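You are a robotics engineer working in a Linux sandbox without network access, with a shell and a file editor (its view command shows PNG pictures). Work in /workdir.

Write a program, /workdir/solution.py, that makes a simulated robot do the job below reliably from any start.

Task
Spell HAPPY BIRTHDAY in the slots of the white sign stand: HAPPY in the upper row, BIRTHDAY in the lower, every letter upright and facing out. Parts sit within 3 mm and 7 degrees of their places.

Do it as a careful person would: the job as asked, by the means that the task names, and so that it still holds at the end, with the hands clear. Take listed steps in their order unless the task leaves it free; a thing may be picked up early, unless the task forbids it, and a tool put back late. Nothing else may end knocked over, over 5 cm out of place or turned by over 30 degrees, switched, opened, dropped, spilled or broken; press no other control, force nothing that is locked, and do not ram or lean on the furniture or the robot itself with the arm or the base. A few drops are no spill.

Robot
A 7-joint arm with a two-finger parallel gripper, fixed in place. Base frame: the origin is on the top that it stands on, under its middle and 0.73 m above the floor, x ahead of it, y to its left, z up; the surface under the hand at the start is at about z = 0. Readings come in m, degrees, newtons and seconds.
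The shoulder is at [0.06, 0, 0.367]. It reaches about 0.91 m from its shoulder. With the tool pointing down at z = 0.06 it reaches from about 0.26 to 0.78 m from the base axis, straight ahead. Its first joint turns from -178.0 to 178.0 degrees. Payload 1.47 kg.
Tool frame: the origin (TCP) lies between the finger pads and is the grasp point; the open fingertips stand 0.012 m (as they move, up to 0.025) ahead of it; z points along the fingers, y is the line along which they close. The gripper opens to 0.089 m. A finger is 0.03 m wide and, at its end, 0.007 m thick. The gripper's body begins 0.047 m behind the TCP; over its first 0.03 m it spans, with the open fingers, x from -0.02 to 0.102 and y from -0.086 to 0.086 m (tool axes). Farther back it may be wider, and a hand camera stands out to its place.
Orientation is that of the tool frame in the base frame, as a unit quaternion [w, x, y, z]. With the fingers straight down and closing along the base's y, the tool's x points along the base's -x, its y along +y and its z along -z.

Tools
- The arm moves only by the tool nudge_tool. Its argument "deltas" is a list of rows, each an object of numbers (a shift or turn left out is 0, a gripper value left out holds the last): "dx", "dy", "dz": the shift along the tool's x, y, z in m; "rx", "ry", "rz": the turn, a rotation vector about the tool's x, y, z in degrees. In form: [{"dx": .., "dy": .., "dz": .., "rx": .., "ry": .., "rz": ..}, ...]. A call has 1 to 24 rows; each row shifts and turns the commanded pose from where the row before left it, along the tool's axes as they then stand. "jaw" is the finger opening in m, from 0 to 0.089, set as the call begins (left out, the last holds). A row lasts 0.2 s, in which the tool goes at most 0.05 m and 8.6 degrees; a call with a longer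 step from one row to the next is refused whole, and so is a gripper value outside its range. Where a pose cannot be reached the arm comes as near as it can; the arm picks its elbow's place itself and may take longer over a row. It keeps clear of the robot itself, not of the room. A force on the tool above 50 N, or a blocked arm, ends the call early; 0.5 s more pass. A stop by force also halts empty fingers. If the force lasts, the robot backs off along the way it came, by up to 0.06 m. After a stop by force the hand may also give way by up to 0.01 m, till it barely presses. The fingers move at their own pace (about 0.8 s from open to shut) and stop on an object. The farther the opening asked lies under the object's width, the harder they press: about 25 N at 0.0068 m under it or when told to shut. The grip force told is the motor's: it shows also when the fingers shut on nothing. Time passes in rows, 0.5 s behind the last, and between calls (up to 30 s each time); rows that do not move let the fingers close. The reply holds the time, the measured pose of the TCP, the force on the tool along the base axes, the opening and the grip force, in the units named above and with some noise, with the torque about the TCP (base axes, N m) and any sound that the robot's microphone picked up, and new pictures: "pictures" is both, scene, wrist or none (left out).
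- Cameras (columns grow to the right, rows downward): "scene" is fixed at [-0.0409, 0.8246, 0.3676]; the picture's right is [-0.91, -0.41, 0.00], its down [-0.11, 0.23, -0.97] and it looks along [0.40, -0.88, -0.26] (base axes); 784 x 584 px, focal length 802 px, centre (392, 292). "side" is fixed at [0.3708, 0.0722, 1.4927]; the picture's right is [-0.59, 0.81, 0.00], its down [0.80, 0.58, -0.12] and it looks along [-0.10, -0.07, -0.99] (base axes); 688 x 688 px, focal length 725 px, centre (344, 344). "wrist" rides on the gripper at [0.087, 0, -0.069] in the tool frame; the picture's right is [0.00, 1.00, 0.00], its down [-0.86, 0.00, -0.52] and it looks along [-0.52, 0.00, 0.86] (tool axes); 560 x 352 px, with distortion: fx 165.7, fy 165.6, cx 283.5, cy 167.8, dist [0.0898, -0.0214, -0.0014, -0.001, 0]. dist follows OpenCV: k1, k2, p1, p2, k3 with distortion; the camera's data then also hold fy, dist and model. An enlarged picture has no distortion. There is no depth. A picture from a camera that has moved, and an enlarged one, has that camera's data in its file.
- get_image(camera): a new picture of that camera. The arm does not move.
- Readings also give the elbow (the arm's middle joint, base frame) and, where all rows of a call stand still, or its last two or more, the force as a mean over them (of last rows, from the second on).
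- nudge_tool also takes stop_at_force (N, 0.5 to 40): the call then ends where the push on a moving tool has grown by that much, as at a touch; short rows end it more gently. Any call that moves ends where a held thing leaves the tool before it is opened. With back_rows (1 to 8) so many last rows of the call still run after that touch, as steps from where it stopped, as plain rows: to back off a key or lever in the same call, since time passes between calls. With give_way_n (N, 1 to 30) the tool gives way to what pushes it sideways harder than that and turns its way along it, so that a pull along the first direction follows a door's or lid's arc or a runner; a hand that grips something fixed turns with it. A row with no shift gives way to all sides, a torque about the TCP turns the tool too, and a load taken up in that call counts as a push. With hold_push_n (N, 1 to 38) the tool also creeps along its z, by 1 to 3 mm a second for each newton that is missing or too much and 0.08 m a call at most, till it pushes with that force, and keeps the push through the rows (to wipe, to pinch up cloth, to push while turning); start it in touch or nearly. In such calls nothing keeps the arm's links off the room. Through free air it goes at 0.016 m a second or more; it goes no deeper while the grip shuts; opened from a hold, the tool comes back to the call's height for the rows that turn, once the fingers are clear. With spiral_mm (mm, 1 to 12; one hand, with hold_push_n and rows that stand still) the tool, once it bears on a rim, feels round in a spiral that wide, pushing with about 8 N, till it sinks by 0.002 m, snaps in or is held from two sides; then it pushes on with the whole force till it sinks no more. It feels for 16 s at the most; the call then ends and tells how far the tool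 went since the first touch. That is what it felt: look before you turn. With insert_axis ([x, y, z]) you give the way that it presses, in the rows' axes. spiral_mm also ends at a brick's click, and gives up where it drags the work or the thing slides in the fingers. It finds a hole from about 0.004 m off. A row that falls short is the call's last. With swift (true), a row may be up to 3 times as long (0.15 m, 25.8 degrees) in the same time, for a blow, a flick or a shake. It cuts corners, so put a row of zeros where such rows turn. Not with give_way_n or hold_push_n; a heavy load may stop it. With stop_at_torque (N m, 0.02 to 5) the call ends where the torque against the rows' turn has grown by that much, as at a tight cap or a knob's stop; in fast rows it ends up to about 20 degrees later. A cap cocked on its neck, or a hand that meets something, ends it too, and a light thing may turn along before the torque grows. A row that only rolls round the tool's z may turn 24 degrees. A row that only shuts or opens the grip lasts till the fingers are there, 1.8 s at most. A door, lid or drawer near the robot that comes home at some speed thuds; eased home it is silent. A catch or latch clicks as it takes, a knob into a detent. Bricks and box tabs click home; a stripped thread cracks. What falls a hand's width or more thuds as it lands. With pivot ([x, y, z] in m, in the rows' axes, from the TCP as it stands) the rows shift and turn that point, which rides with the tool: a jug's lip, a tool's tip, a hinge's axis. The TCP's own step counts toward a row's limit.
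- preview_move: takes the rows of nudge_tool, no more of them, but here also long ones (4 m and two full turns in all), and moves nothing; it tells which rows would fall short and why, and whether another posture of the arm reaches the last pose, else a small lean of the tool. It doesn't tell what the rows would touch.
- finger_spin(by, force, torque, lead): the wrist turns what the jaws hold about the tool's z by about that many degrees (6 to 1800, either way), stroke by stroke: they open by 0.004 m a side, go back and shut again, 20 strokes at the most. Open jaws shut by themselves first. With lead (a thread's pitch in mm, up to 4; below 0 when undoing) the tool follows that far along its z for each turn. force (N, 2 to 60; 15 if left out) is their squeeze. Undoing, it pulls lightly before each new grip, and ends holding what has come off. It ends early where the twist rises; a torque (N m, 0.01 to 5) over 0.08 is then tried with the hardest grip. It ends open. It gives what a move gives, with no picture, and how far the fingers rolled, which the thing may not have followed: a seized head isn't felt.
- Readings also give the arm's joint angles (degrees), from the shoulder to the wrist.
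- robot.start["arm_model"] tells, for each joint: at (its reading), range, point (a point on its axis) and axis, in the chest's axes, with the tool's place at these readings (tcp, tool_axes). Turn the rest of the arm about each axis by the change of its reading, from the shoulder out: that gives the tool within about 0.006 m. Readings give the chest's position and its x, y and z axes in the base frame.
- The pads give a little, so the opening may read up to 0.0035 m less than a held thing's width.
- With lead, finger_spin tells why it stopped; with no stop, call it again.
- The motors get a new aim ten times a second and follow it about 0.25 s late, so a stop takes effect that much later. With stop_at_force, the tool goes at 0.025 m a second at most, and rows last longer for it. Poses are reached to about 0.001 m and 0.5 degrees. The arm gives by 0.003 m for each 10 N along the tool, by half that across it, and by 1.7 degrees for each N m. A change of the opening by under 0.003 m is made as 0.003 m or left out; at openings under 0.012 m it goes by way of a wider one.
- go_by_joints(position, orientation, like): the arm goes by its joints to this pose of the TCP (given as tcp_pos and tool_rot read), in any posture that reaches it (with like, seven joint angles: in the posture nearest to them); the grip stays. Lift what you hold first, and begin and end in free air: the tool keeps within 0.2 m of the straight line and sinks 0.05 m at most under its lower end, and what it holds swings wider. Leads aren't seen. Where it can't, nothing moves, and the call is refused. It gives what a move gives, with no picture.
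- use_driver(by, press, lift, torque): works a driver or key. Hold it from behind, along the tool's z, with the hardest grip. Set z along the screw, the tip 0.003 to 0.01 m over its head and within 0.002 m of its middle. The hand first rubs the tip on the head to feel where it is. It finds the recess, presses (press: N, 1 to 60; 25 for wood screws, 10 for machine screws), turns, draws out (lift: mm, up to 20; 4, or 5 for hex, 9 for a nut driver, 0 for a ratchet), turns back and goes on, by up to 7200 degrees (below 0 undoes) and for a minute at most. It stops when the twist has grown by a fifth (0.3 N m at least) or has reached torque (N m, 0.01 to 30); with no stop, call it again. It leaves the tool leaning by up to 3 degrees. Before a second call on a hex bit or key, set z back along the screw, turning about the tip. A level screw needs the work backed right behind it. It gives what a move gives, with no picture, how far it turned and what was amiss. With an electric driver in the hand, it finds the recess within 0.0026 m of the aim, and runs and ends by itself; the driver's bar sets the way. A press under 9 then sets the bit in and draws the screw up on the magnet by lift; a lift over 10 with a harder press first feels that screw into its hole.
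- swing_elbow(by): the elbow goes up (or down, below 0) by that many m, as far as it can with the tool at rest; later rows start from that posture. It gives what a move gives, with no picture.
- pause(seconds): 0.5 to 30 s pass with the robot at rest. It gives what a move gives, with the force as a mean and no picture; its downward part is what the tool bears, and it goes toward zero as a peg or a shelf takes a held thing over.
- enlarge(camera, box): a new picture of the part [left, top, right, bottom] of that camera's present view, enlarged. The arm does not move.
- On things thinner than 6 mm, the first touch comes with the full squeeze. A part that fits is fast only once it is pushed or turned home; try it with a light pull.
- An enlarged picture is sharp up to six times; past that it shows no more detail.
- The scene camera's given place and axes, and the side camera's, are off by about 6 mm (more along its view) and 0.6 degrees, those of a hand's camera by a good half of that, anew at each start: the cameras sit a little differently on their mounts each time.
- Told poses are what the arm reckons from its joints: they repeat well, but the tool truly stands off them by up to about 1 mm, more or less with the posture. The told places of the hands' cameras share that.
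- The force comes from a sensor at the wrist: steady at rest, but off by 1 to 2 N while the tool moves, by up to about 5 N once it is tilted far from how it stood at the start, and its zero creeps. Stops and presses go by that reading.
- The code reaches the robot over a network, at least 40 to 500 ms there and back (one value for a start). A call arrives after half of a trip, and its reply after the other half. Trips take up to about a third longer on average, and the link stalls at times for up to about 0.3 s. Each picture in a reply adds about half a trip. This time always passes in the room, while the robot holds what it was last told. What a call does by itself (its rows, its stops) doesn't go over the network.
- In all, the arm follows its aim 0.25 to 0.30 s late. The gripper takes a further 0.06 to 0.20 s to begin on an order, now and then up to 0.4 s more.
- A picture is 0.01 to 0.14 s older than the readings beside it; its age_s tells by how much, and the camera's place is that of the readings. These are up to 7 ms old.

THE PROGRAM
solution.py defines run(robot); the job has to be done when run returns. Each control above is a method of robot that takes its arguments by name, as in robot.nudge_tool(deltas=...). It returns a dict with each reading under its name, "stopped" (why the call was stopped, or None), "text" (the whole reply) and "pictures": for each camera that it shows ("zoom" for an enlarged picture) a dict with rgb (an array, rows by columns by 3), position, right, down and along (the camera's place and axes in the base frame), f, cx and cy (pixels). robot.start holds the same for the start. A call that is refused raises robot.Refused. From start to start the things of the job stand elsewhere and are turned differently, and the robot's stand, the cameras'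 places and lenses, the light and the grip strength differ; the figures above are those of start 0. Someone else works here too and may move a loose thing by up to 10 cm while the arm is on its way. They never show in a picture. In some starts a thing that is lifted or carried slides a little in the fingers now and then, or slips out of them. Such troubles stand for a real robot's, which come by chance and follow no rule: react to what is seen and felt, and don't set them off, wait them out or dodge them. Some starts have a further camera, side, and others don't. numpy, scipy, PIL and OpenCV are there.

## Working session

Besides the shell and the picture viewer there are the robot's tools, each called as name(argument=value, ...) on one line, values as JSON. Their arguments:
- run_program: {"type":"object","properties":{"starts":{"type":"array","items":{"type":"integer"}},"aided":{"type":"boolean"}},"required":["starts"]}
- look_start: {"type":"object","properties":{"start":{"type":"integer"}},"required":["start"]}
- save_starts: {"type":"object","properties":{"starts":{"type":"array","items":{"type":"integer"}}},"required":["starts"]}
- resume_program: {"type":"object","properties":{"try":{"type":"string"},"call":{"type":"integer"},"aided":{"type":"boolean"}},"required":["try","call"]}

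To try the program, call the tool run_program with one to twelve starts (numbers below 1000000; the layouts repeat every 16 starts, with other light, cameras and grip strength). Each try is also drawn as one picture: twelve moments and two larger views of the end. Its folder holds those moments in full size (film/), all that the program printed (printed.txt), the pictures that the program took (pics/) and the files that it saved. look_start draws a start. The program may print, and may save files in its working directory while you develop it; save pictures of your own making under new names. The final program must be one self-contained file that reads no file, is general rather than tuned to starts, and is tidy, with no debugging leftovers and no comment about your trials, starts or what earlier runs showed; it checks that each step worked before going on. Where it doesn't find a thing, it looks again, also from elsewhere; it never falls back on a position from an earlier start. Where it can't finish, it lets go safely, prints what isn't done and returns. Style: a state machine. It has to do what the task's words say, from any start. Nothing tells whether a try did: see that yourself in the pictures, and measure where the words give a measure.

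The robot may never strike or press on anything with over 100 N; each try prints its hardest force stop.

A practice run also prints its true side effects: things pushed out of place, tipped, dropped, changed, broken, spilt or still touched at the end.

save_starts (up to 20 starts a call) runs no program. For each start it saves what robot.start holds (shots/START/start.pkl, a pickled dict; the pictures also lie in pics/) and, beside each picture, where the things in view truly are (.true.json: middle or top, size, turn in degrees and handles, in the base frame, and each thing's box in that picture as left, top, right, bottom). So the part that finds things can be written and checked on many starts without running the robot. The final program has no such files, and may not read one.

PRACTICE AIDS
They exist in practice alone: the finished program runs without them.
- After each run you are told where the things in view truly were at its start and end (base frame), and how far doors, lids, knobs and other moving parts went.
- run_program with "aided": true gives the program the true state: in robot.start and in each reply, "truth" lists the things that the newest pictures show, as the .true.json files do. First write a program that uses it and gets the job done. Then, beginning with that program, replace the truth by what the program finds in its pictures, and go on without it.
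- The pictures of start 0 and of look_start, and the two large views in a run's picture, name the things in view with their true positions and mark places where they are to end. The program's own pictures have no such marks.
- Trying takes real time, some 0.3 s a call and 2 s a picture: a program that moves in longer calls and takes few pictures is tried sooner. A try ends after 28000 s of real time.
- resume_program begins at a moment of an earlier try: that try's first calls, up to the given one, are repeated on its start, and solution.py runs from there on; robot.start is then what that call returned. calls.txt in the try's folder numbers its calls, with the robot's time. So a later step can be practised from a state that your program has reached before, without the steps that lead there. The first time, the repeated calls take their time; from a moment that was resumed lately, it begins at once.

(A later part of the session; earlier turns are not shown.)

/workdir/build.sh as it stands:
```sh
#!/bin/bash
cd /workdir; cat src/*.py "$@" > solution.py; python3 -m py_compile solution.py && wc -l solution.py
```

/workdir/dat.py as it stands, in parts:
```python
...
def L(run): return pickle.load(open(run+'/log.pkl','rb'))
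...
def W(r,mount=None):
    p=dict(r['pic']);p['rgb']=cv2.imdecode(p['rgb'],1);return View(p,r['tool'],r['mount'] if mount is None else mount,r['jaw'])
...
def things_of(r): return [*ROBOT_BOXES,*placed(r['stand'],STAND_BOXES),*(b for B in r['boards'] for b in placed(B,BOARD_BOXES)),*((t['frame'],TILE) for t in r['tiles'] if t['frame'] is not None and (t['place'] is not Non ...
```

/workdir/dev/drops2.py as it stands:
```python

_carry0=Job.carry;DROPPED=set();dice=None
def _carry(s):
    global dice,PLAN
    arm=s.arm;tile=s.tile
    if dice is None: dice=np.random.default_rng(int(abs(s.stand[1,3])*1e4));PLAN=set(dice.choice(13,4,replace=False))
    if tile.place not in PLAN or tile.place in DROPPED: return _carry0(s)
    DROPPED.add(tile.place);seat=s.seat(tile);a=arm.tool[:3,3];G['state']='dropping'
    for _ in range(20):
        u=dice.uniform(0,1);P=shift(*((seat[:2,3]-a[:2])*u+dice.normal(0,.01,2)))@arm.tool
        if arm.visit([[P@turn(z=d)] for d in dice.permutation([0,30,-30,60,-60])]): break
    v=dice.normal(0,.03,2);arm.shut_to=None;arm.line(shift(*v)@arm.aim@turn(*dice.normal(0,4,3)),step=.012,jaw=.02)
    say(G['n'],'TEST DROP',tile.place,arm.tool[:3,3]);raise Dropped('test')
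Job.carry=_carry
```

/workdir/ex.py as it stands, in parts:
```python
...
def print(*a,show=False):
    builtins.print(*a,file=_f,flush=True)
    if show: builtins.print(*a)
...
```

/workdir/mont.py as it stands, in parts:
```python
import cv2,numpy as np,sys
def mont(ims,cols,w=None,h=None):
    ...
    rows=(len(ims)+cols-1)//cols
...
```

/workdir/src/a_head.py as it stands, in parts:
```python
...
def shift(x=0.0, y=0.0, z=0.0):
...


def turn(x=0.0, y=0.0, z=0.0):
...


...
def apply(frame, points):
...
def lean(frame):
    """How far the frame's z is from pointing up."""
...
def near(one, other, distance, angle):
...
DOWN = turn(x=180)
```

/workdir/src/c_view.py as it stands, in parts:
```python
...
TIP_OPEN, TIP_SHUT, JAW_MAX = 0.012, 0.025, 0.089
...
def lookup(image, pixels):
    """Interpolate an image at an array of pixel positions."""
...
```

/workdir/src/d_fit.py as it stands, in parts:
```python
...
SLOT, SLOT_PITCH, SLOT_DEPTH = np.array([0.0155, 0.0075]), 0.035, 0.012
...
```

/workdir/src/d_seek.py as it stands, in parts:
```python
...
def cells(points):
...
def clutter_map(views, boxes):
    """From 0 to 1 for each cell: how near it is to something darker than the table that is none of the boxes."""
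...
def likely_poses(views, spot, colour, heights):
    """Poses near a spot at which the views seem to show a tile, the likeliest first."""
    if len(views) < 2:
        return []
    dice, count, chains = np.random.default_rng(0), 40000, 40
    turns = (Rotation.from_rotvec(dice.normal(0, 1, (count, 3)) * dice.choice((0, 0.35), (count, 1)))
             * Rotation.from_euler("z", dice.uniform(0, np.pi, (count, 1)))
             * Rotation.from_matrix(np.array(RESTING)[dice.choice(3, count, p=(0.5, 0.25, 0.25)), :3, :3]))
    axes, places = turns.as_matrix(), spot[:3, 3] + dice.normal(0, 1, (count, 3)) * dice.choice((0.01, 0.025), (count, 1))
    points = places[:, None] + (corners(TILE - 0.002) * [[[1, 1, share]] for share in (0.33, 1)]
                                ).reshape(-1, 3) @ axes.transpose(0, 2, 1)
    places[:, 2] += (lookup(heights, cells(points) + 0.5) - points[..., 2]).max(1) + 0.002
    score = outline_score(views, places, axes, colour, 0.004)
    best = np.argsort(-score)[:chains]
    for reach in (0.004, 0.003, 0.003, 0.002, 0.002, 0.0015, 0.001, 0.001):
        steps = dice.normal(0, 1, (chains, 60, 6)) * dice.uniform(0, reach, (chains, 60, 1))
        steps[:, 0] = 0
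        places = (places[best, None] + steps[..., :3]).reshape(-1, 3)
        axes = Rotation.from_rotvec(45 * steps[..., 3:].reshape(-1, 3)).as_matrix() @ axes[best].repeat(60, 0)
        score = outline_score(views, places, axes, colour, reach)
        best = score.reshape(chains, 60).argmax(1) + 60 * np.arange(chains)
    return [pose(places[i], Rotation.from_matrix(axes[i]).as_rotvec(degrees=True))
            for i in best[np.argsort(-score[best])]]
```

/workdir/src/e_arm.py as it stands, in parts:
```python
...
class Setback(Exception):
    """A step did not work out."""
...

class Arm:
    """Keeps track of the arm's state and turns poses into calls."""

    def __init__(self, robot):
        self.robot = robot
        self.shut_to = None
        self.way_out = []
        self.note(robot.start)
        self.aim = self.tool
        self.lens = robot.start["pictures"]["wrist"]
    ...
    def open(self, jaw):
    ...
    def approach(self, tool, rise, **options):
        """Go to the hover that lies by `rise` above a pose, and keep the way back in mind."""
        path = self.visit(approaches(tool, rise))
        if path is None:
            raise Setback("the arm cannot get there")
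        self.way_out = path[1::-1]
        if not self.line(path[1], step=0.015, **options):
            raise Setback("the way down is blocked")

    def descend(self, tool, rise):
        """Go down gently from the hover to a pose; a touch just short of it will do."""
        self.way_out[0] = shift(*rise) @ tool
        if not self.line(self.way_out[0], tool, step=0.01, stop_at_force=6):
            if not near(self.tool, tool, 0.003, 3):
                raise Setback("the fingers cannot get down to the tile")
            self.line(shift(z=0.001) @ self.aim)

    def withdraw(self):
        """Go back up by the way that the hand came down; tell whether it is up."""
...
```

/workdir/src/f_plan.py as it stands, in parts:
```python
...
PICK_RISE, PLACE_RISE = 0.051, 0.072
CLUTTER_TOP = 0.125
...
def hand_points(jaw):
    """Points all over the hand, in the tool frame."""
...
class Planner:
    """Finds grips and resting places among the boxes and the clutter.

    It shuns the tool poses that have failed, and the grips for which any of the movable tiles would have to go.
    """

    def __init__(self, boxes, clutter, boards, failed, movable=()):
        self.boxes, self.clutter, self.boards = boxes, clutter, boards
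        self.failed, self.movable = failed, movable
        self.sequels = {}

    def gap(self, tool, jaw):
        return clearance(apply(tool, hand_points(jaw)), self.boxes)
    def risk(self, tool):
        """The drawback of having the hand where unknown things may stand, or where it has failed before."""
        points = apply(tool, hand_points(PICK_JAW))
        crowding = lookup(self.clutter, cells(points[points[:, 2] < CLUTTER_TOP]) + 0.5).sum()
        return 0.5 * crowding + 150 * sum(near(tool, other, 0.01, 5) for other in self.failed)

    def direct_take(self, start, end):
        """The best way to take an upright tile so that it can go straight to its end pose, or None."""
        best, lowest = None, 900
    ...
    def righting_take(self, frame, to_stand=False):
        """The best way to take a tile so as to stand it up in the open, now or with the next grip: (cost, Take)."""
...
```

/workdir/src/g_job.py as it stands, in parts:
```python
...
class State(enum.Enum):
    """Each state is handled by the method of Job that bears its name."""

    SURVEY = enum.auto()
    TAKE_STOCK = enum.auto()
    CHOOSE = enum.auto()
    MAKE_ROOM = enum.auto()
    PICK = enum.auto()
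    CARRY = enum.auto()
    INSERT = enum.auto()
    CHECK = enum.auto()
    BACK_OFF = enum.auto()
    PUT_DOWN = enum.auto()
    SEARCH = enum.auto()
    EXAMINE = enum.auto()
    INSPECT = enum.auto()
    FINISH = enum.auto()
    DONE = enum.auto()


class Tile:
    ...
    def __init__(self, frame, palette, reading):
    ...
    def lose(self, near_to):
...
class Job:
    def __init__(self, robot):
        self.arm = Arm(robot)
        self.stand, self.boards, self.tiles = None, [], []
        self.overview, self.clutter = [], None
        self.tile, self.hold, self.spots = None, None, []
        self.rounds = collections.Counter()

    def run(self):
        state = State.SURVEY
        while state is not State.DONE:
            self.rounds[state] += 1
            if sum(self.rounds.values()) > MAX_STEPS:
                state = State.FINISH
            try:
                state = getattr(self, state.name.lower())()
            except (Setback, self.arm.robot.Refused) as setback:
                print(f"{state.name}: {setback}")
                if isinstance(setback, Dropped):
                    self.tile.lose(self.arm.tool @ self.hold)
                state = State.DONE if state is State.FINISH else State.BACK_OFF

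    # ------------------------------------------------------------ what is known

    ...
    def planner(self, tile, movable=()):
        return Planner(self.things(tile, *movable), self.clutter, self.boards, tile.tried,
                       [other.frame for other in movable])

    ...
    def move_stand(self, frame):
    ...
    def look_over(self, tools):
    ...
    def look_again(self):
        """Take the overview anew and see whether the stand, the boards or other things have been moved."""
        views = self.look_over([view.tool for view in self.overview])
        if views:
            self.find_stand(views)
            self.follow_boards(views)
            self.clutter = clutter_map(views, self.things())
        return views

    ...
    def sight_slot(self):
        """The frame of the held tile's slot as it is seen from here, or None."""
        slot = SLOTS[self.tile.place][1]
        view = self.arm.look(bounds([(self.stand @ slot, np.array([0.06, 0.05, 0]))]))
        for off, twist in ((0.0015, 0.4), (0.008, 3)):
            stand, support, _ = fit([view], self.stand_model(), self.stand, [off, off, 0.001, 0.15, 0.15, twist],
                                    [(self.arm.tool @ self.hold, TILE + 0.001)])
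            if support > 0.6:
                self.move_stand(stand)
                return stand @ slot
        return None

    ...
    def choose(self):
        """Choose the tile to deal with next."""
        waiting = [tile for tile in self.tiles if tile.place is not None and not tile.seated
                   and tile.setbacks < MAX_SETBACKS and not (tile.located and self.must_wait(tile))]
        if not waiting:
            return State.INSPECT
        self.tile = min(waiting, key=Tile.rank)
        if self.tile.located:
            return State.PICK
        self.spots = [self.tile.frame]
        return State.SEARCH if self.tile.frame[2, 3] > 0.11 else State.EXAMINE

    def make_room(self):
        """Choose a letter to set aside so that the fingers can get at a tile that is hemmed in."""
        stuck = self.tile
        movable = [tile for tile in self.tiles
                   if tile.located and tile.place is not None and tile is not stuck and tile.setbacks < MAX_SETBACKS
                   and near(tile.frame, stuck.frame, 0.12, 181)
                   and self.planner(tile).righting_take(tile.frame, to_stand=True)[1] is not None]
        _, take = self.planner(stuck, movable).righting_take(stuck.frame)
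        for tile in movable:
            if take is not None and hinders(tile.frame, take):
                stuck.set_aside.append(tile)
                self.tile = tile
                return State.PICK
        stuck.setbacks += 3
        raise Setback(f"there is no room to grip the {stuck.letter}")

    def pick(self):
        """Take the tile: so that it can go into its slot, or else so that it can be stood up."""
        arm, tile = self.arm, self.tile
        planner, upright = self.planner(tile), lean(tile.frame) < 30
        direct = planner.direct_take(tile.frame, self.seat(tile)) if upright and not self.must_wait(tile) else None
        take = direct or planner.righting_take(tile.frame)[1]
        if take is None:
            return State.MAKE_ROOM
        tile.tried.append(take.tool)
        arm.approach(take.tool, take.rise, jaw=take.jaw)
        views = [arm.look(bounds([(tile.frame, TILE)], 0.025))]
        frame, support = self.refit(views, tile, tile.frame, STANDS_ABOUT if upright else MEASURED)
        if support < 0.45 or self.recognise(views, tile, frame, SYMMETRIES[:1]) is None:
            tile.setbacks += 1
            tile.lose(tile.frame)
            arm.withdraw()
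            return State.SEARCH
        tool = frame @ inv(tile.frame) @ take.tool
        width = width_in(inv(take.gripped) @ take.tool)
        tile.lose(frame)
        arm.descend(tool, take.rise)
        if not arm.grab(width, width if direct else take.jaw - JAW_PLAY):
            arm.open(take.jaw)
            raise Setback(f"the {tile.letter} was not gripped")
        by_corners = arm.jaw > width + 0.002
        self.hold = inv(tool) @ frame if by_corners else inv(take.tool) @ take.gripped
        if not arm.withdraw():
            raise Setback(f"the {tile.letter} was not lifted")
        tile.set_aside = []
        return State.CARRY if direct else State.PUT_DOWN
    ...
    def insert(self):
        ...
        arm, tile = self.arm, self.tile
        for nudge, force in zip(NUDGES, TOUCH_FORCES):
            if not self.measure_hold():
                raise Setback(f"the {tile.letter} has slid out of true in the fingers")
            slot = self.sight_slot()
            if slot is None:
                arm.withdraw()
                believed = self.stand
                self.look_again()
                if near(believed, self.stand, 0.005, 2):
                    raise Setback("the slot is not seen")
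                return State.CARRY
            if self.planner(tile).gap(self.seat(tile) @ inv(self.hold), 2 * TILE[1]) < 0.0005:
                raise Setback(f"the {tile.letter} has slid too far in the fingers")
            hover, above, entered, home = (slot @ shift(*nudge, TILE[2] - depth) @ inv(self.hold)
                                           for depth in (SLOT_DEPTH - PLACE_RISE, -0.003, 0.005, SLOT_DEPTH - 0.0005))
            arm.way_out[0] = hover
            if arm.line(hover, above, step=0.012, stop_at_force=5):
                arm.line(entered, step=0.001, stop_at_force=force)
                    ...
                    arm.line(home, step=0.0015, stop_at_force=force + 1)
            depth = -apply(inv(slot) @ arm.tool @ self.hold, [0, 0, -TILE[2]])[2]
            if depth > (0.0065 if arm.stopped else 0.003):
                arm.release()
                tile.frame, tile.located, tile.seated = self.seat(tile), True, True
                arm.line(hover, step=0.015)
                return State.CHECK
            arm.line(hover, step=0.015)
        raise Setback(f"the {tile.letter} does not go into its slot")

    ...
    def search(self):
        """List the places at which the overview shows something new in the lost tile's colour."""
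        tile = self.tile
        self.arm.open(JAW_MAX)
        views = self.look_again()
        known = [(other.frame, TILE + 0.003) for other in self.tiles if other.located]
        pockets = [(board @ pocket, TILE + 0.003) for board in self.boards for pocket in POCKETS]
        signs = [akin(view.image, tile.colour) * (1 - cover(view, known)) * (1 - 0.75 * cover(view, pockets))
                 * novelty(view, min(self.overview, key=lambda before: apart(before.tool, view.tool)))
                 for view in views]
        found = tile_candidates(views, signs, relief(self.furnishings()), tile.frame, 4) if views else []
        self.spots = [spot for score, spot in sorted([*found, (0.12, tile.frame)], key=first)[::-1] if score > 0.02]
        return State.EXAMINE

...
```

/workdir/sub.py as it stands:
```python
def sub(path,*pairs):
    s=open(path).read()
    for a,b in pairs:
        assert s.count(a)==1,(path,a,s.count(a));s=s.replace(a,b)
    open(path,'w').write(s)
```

View /workdir/v/m.png

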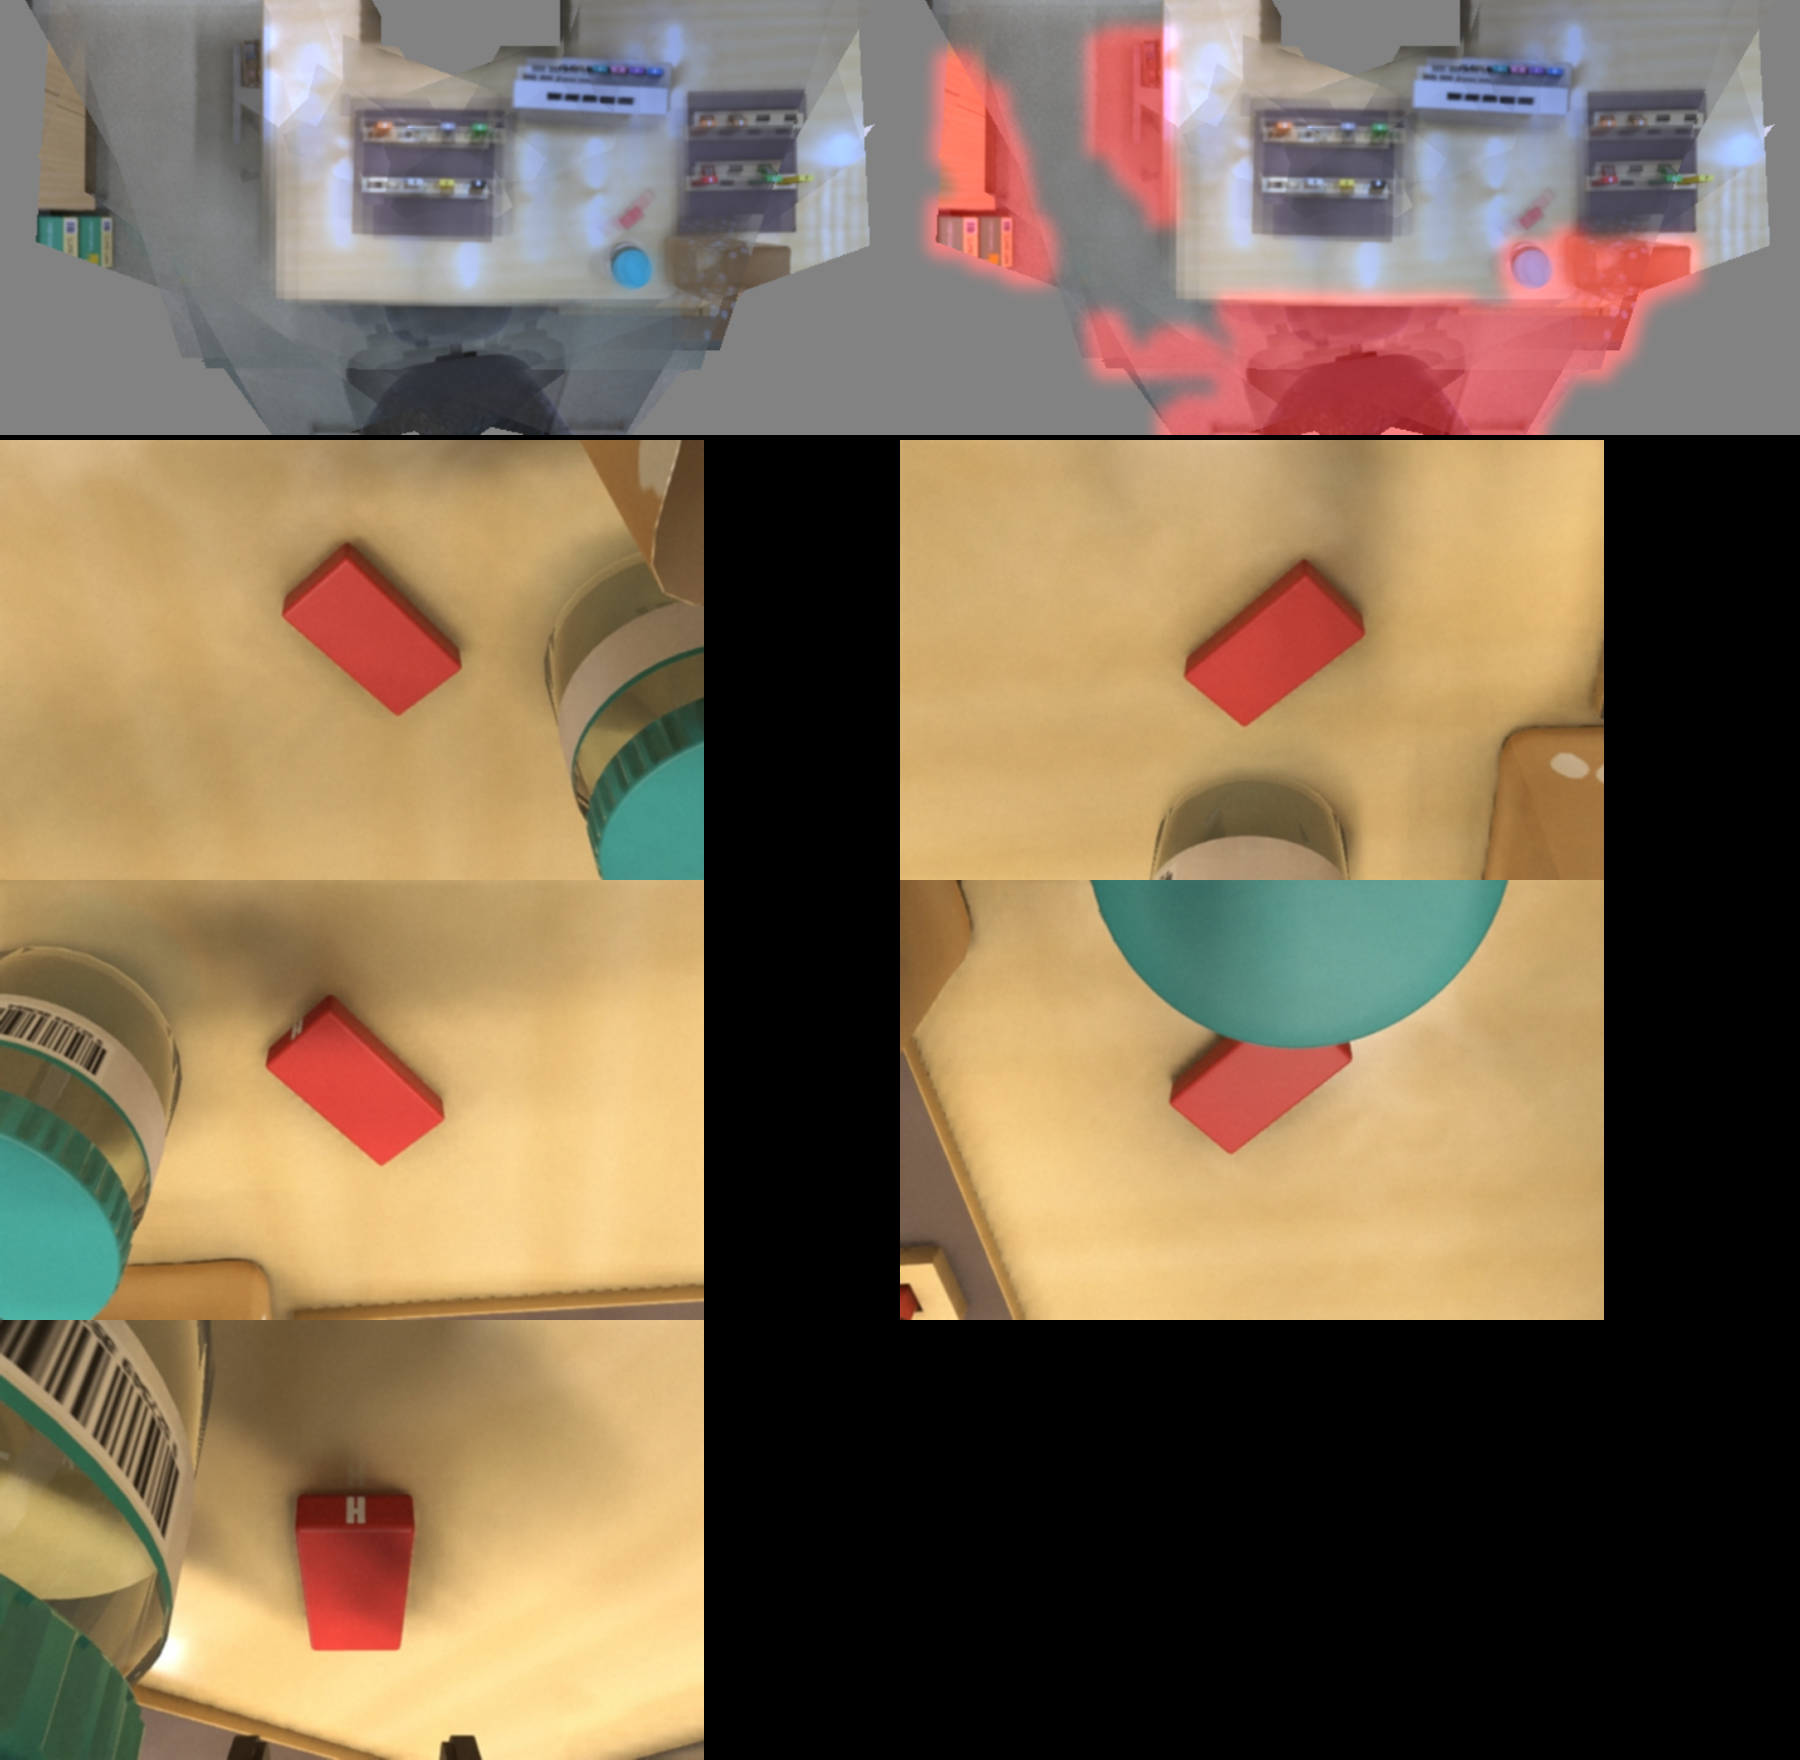

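```bash
cd /workdir && python3 - <<'E'
from sub import sub
sub('src/e_arm.py',
('''class Arm:
''','''class Blocked(Setback):
    """Something is in the way of the hand."""


class Arm:
'''),
('''raise Setback("the way down is blocked")''','''raise Blocked("the way down is blocked")'''),
('''raise Setback("the fingers cannot get down to the tile")''','''raise Blocked("the fingers cannot get down to the tile")'''))
sub('src/f_plan.py',
('''    It shuns the tool poses that have failed, and the grips for which any of the movable tiles would have to go.
''','''    It shuns tool poses that have been tried or blocked, and grips for which any of the movable tiles would have to go.
'''),
('''    def __init__(self, boxes, clutter, boards, failed, movable=()):''','''    def __init__(self, boxes, clutter, boards, tried, blocked, movable=()):'''),
('''        self.failed, self.movable = failed, movable''','''        self.tried, self.blocked, self.movable = tried, blocked, movable'''),
('''        crowding = lookup(self.clutter, cells(points[points[:, 2] < CLUTTER_TOP]) + 0.5).sum()
        return 0.5 * crowding + 150 * sum(near(tool, other, 0.01, 5) for other in self.failed)
''','''        crowding = lookup(self.clutter, cells(points[points[:, 2] < CLUTTER_TOP]) + 0.5)
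        return (0.3 * crowding.sum() + 1800 * (crowding.max(initial=0.6) - 0.6)
                + 150 * sum(near(tool, other, 0.01, 5) for other in self.tried)
                + 250 * sum(near(tool, other, 0.07, 25) for other in self.blocked))
'''))
sub('src/g_job.py',
('''    CHOOSE = enum.auto()
''','''    CHOOSE = enum.auto()
    REVIEW = enum.auto()
'''),
('''        self.overview, self.clutter = [], None
''','''        self.overview, self.clutter, self.blocked = [], None, []
        self.stand_in_doubt = False
'''),
('''                    self.tile.lose(self.arm.tool @ self.hold)
                state =''','''                    self.tile.lose(self.arm.tool @ self.hold)
                elif isinstance(setback, Blocked):
                    self.blocked.append(self.arm.tool)
                state ='''),
('''self.boards, tile.tried,
''','''self.boards, tile.tried, self.blocked,
'''),
('''        views = self.look_over([view.tool for view in self.overview])
        if views:
''','''        self.arm.open(JAW_MAX)
        views = self.look_over([view.tool for view in self.overview])
        self.stand_in_doubt = False
        if views:
'''),
('''        for off, twist in ((0.0015, 0.4), (0.008, 3)):''','''        for off, twist, enough in ((0.0015, 0.4, 0.6), (0.008, 3, 0.8)):'''),
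('''            if support > 0.6:
                self.move_stand(stand)''','''            if support > enough and near(stand @ slot, self.stand @ slot, SLOT_PITCH / 2, 15):
                self.move_stand(stand)'''),
('''        """Choose the tile to deal with next."""
''','''        """Choose the tile to deal with next."""
        if self.stand_in_doubt:
            return State.REVIEW
'''),
('''    def make_room(self):''','''    def review(self):
        self.look_again()
        return State.CHOOSE

    def make_room(self):'''),
('''take.rise, jaw=take.jaw)''','''take.rise, jaw=take.jaw, stop_at_force=6)'''),
('''                arm.withdraw()
                believed = self.stand
                self.look_again()
                if near(believed, self.stand, 0.005, 2):
                    raise Setback("the slot is not seen")
                return State.CARRY
''','''                break
'''),
('''        raise Setback(f"the {tile.letter} does not go into its slot")''','''        self.stand_in_doubt = True
        raise Setback(f"the slot of the {tile.letter} is not where it was thought to be")'''),
('''        self.arm.open(JAW_MAX)
        views = self.look_again()''','''        views = self.look_again()'''),
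('''            self.look_again()
            return State.INSPECT
''','''            return State.REVIEW
'''))
sub('src/d_seek.py',
('''    axes, places = turns.as_matrix(), spot[:3, 3] + dice.normal(0, 1, (count, 3)) * dice.choice((0.01, 0.025), (count, 1))
''','''    axes = turns.as_matrix()
    places = spot[:3, 3] + dice.normal(0, 1, (count, 3)) * dice.choice((0.01, 0.025), (count, 1))
'''))
E
cat > /tmp/t48.py <<'E'
from dat import *
log=L('runs/025_start24')
vs=[W(r) for r in log[162:171]]
r=log[181]
boxes=things_of(r)
cl=clutter_map(vs,boxes)
F=[t for t in r['tiles'] if t['place']==4][0]['last']
boxes=[b for b in boxes if not near(b[0],F,.001,1)]
jar=[(shift(.566,.35,.044),np.array([.034,.034,.044]))]
def rep(take):
    p=apply(take.tool,hand_points(take.jaw));d=np.maximum(np.linalg.norm(p[:,:2]-[.566,.35],axis=1)-.036,p[:,2]-.088).min();return d
P=Planner(boxes,cl,r['boards'],[],[]);t=time.time()
c,take=P.righting_take(F);print(c,P.risk(take.tool),rep(take),lean(take.tool@DOWN),take.tool[:3,2],time.time()-t)
dice=np.random.default_rng(1)
for k in range(14):
    a=dice.uniform(1.6,4.7);d=dice.uniform(.065,.12)
    G=shift(.566+d*np.cos(a),.35+d*np.sin(a),.006)@turn(z=dice.uniform(0,360))@turn(x=dice.choice([90,-90]))
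    P=Planner(boxes,cl,r['boards'],[],[]);t=time.time()
    c,take=P.righting_take(G)
    print(round(d,3),round(c),take and (round(P.risk(take.tool)),round(rep(take)*1000),round(lean(take.tool@DOWN))),round(time.time()-t,1))
E
python3 - < /tmp/t48.py
```

```text
568.8385848519277 5.288296 0.013093368688513497 30.09303509315939 [ 0.39  0.32 -0.87] 4.328433990478516
0.117 165 (1, 49, 30) 1.6
0.088 611 (7, 12, 15) 4.8
0.095 525 (4, 34, 15) 2.3
0.083 537 (3, 31, 15) 2.2
0.09 854 (80, 12, 60) 3.0
0.079 779 (429, 31, 60) 1.5
0.092 883 (290, 34, 15) 2.3
0.095 179 (1, 29, 30) 1.4
0.118 1410 (882, 45, 15) 3.2
0.108 167 (3, 18, 30) 1.5
0.067 265 (11, 23, 30) 1.3
0.1 1083 (924, -9, 30) 2.2
0.079 548 (8, 25, 15) 2.2
0.106 168 (3, 39, 30) 1.6
```

```bash
cd /workdir && cat > /tmp/t49.py <<'E'
from dat import *
for run in sorted(glob.glob('runs/023_*'))+sorted(glob.glob('runs/025_*')):
    log=L(run);picks=[r for r in log if r['tag']=='pick'];r=picks[0]
    vs=[W(x,r['mount']) for x in log[:9]]
    boxes=things_of(r);cl=clutter_map(vs,boxes);P=Planner(boxes,cl,r['boards'],[],[])
    out=[round(P.risk(shift(z=-PICK_RISE)@p['tool'])) for p in picks]
    ins=[x for x in log if x['tag']=='check']
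    print(run,out,max(round(P.risk(shift(z=-PLACE_RISE)@p['tool'])) for p in ins))
E
python3 - < /tmp/t49.py
```

```text
runs/023_start32 [0, 0, 0, 0, 0, 3, 1, 0, 0, 0, 0, 0, 0, 0, 0, 0] 434
runs/023_start33 [0, 0, 1, 0, 0, 0, 0, 0, 0, 0, 0, 0, 0, 0, 0, 0, 1, 0] 0
runs/023_start34 [1, 0, 0, 0, 0, 0, 0, 0, 0, 2, 0, 0, 0, 0, 0, 0] 2
runs/023_start35 [0, 0, 0, 0, 0, 0, 1, 0, 0, 0, 0, 0, 0] 0
runs/023_start36 [0, 0, 0, 0, 0, 0, 0, 0, 0, 0, 0, 0, 0, 0] 0
runs/023_start37 [0, 0, 0, 0, 0, 0, 0, 0, 0, 0, 0, 0, 0] 0
runs/023_start38 [0, 0, 0, 0, 0, 0, 0, 45, 0, 0, 0, 0, 0, 0, 0, 0] 0
runs/023_start39 [0, 0, 0, 0, 0, 0, 6, 0, 0, 0, 0, 0, 0] 0
runs/023_start42 [0, 0, 0, 0, 0, 0, 0, 0, 0, 0, 0, 0, 0] 0
runs/023_start45 [0, 0, 0, 0, 0, 0, 0, 0, 0, 0, 0, 0, 0, 0] 0
runs/023_start46 [2, 0, 0, 0, 0, 0, 0, 0, 0, 694, 5, 0, 0, 0] 6
runs/023_start47 [0, 0, 0, 0, 0, 0, 0, 0, 0, 0, 0, 0, 0] 0
runs/025_start19 [0, 0, 1, 0, 0, 0, 0, 0, 0, 0, 0, 3, 1, 0, 0, 0] 0
runs/025_start24 [0, 0, 0, 0, 0, 0, 0, 0, 0, 832, 0, 0, 0, 835, 856, 838, 834, 0, 0, 0, 0, 0, 0, 0, 0, 0, 0, 0] 0
runs/025_start27 [0, 0, 0, 0, 0, 0, 0, 0, 0, 0, 0, 0, 0, 0, 0, 0, 0] 0
runs/025_start28 [0, 0, 0, 0, 0, 0, 0, 0, 0, 0, 0, 0, 0, 0, 0] 0
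```

```bash
cd /workdir; ./build.sh dev/log.py dev/drops2.py dev/moves.py
```

```text
1843 solution.py
```

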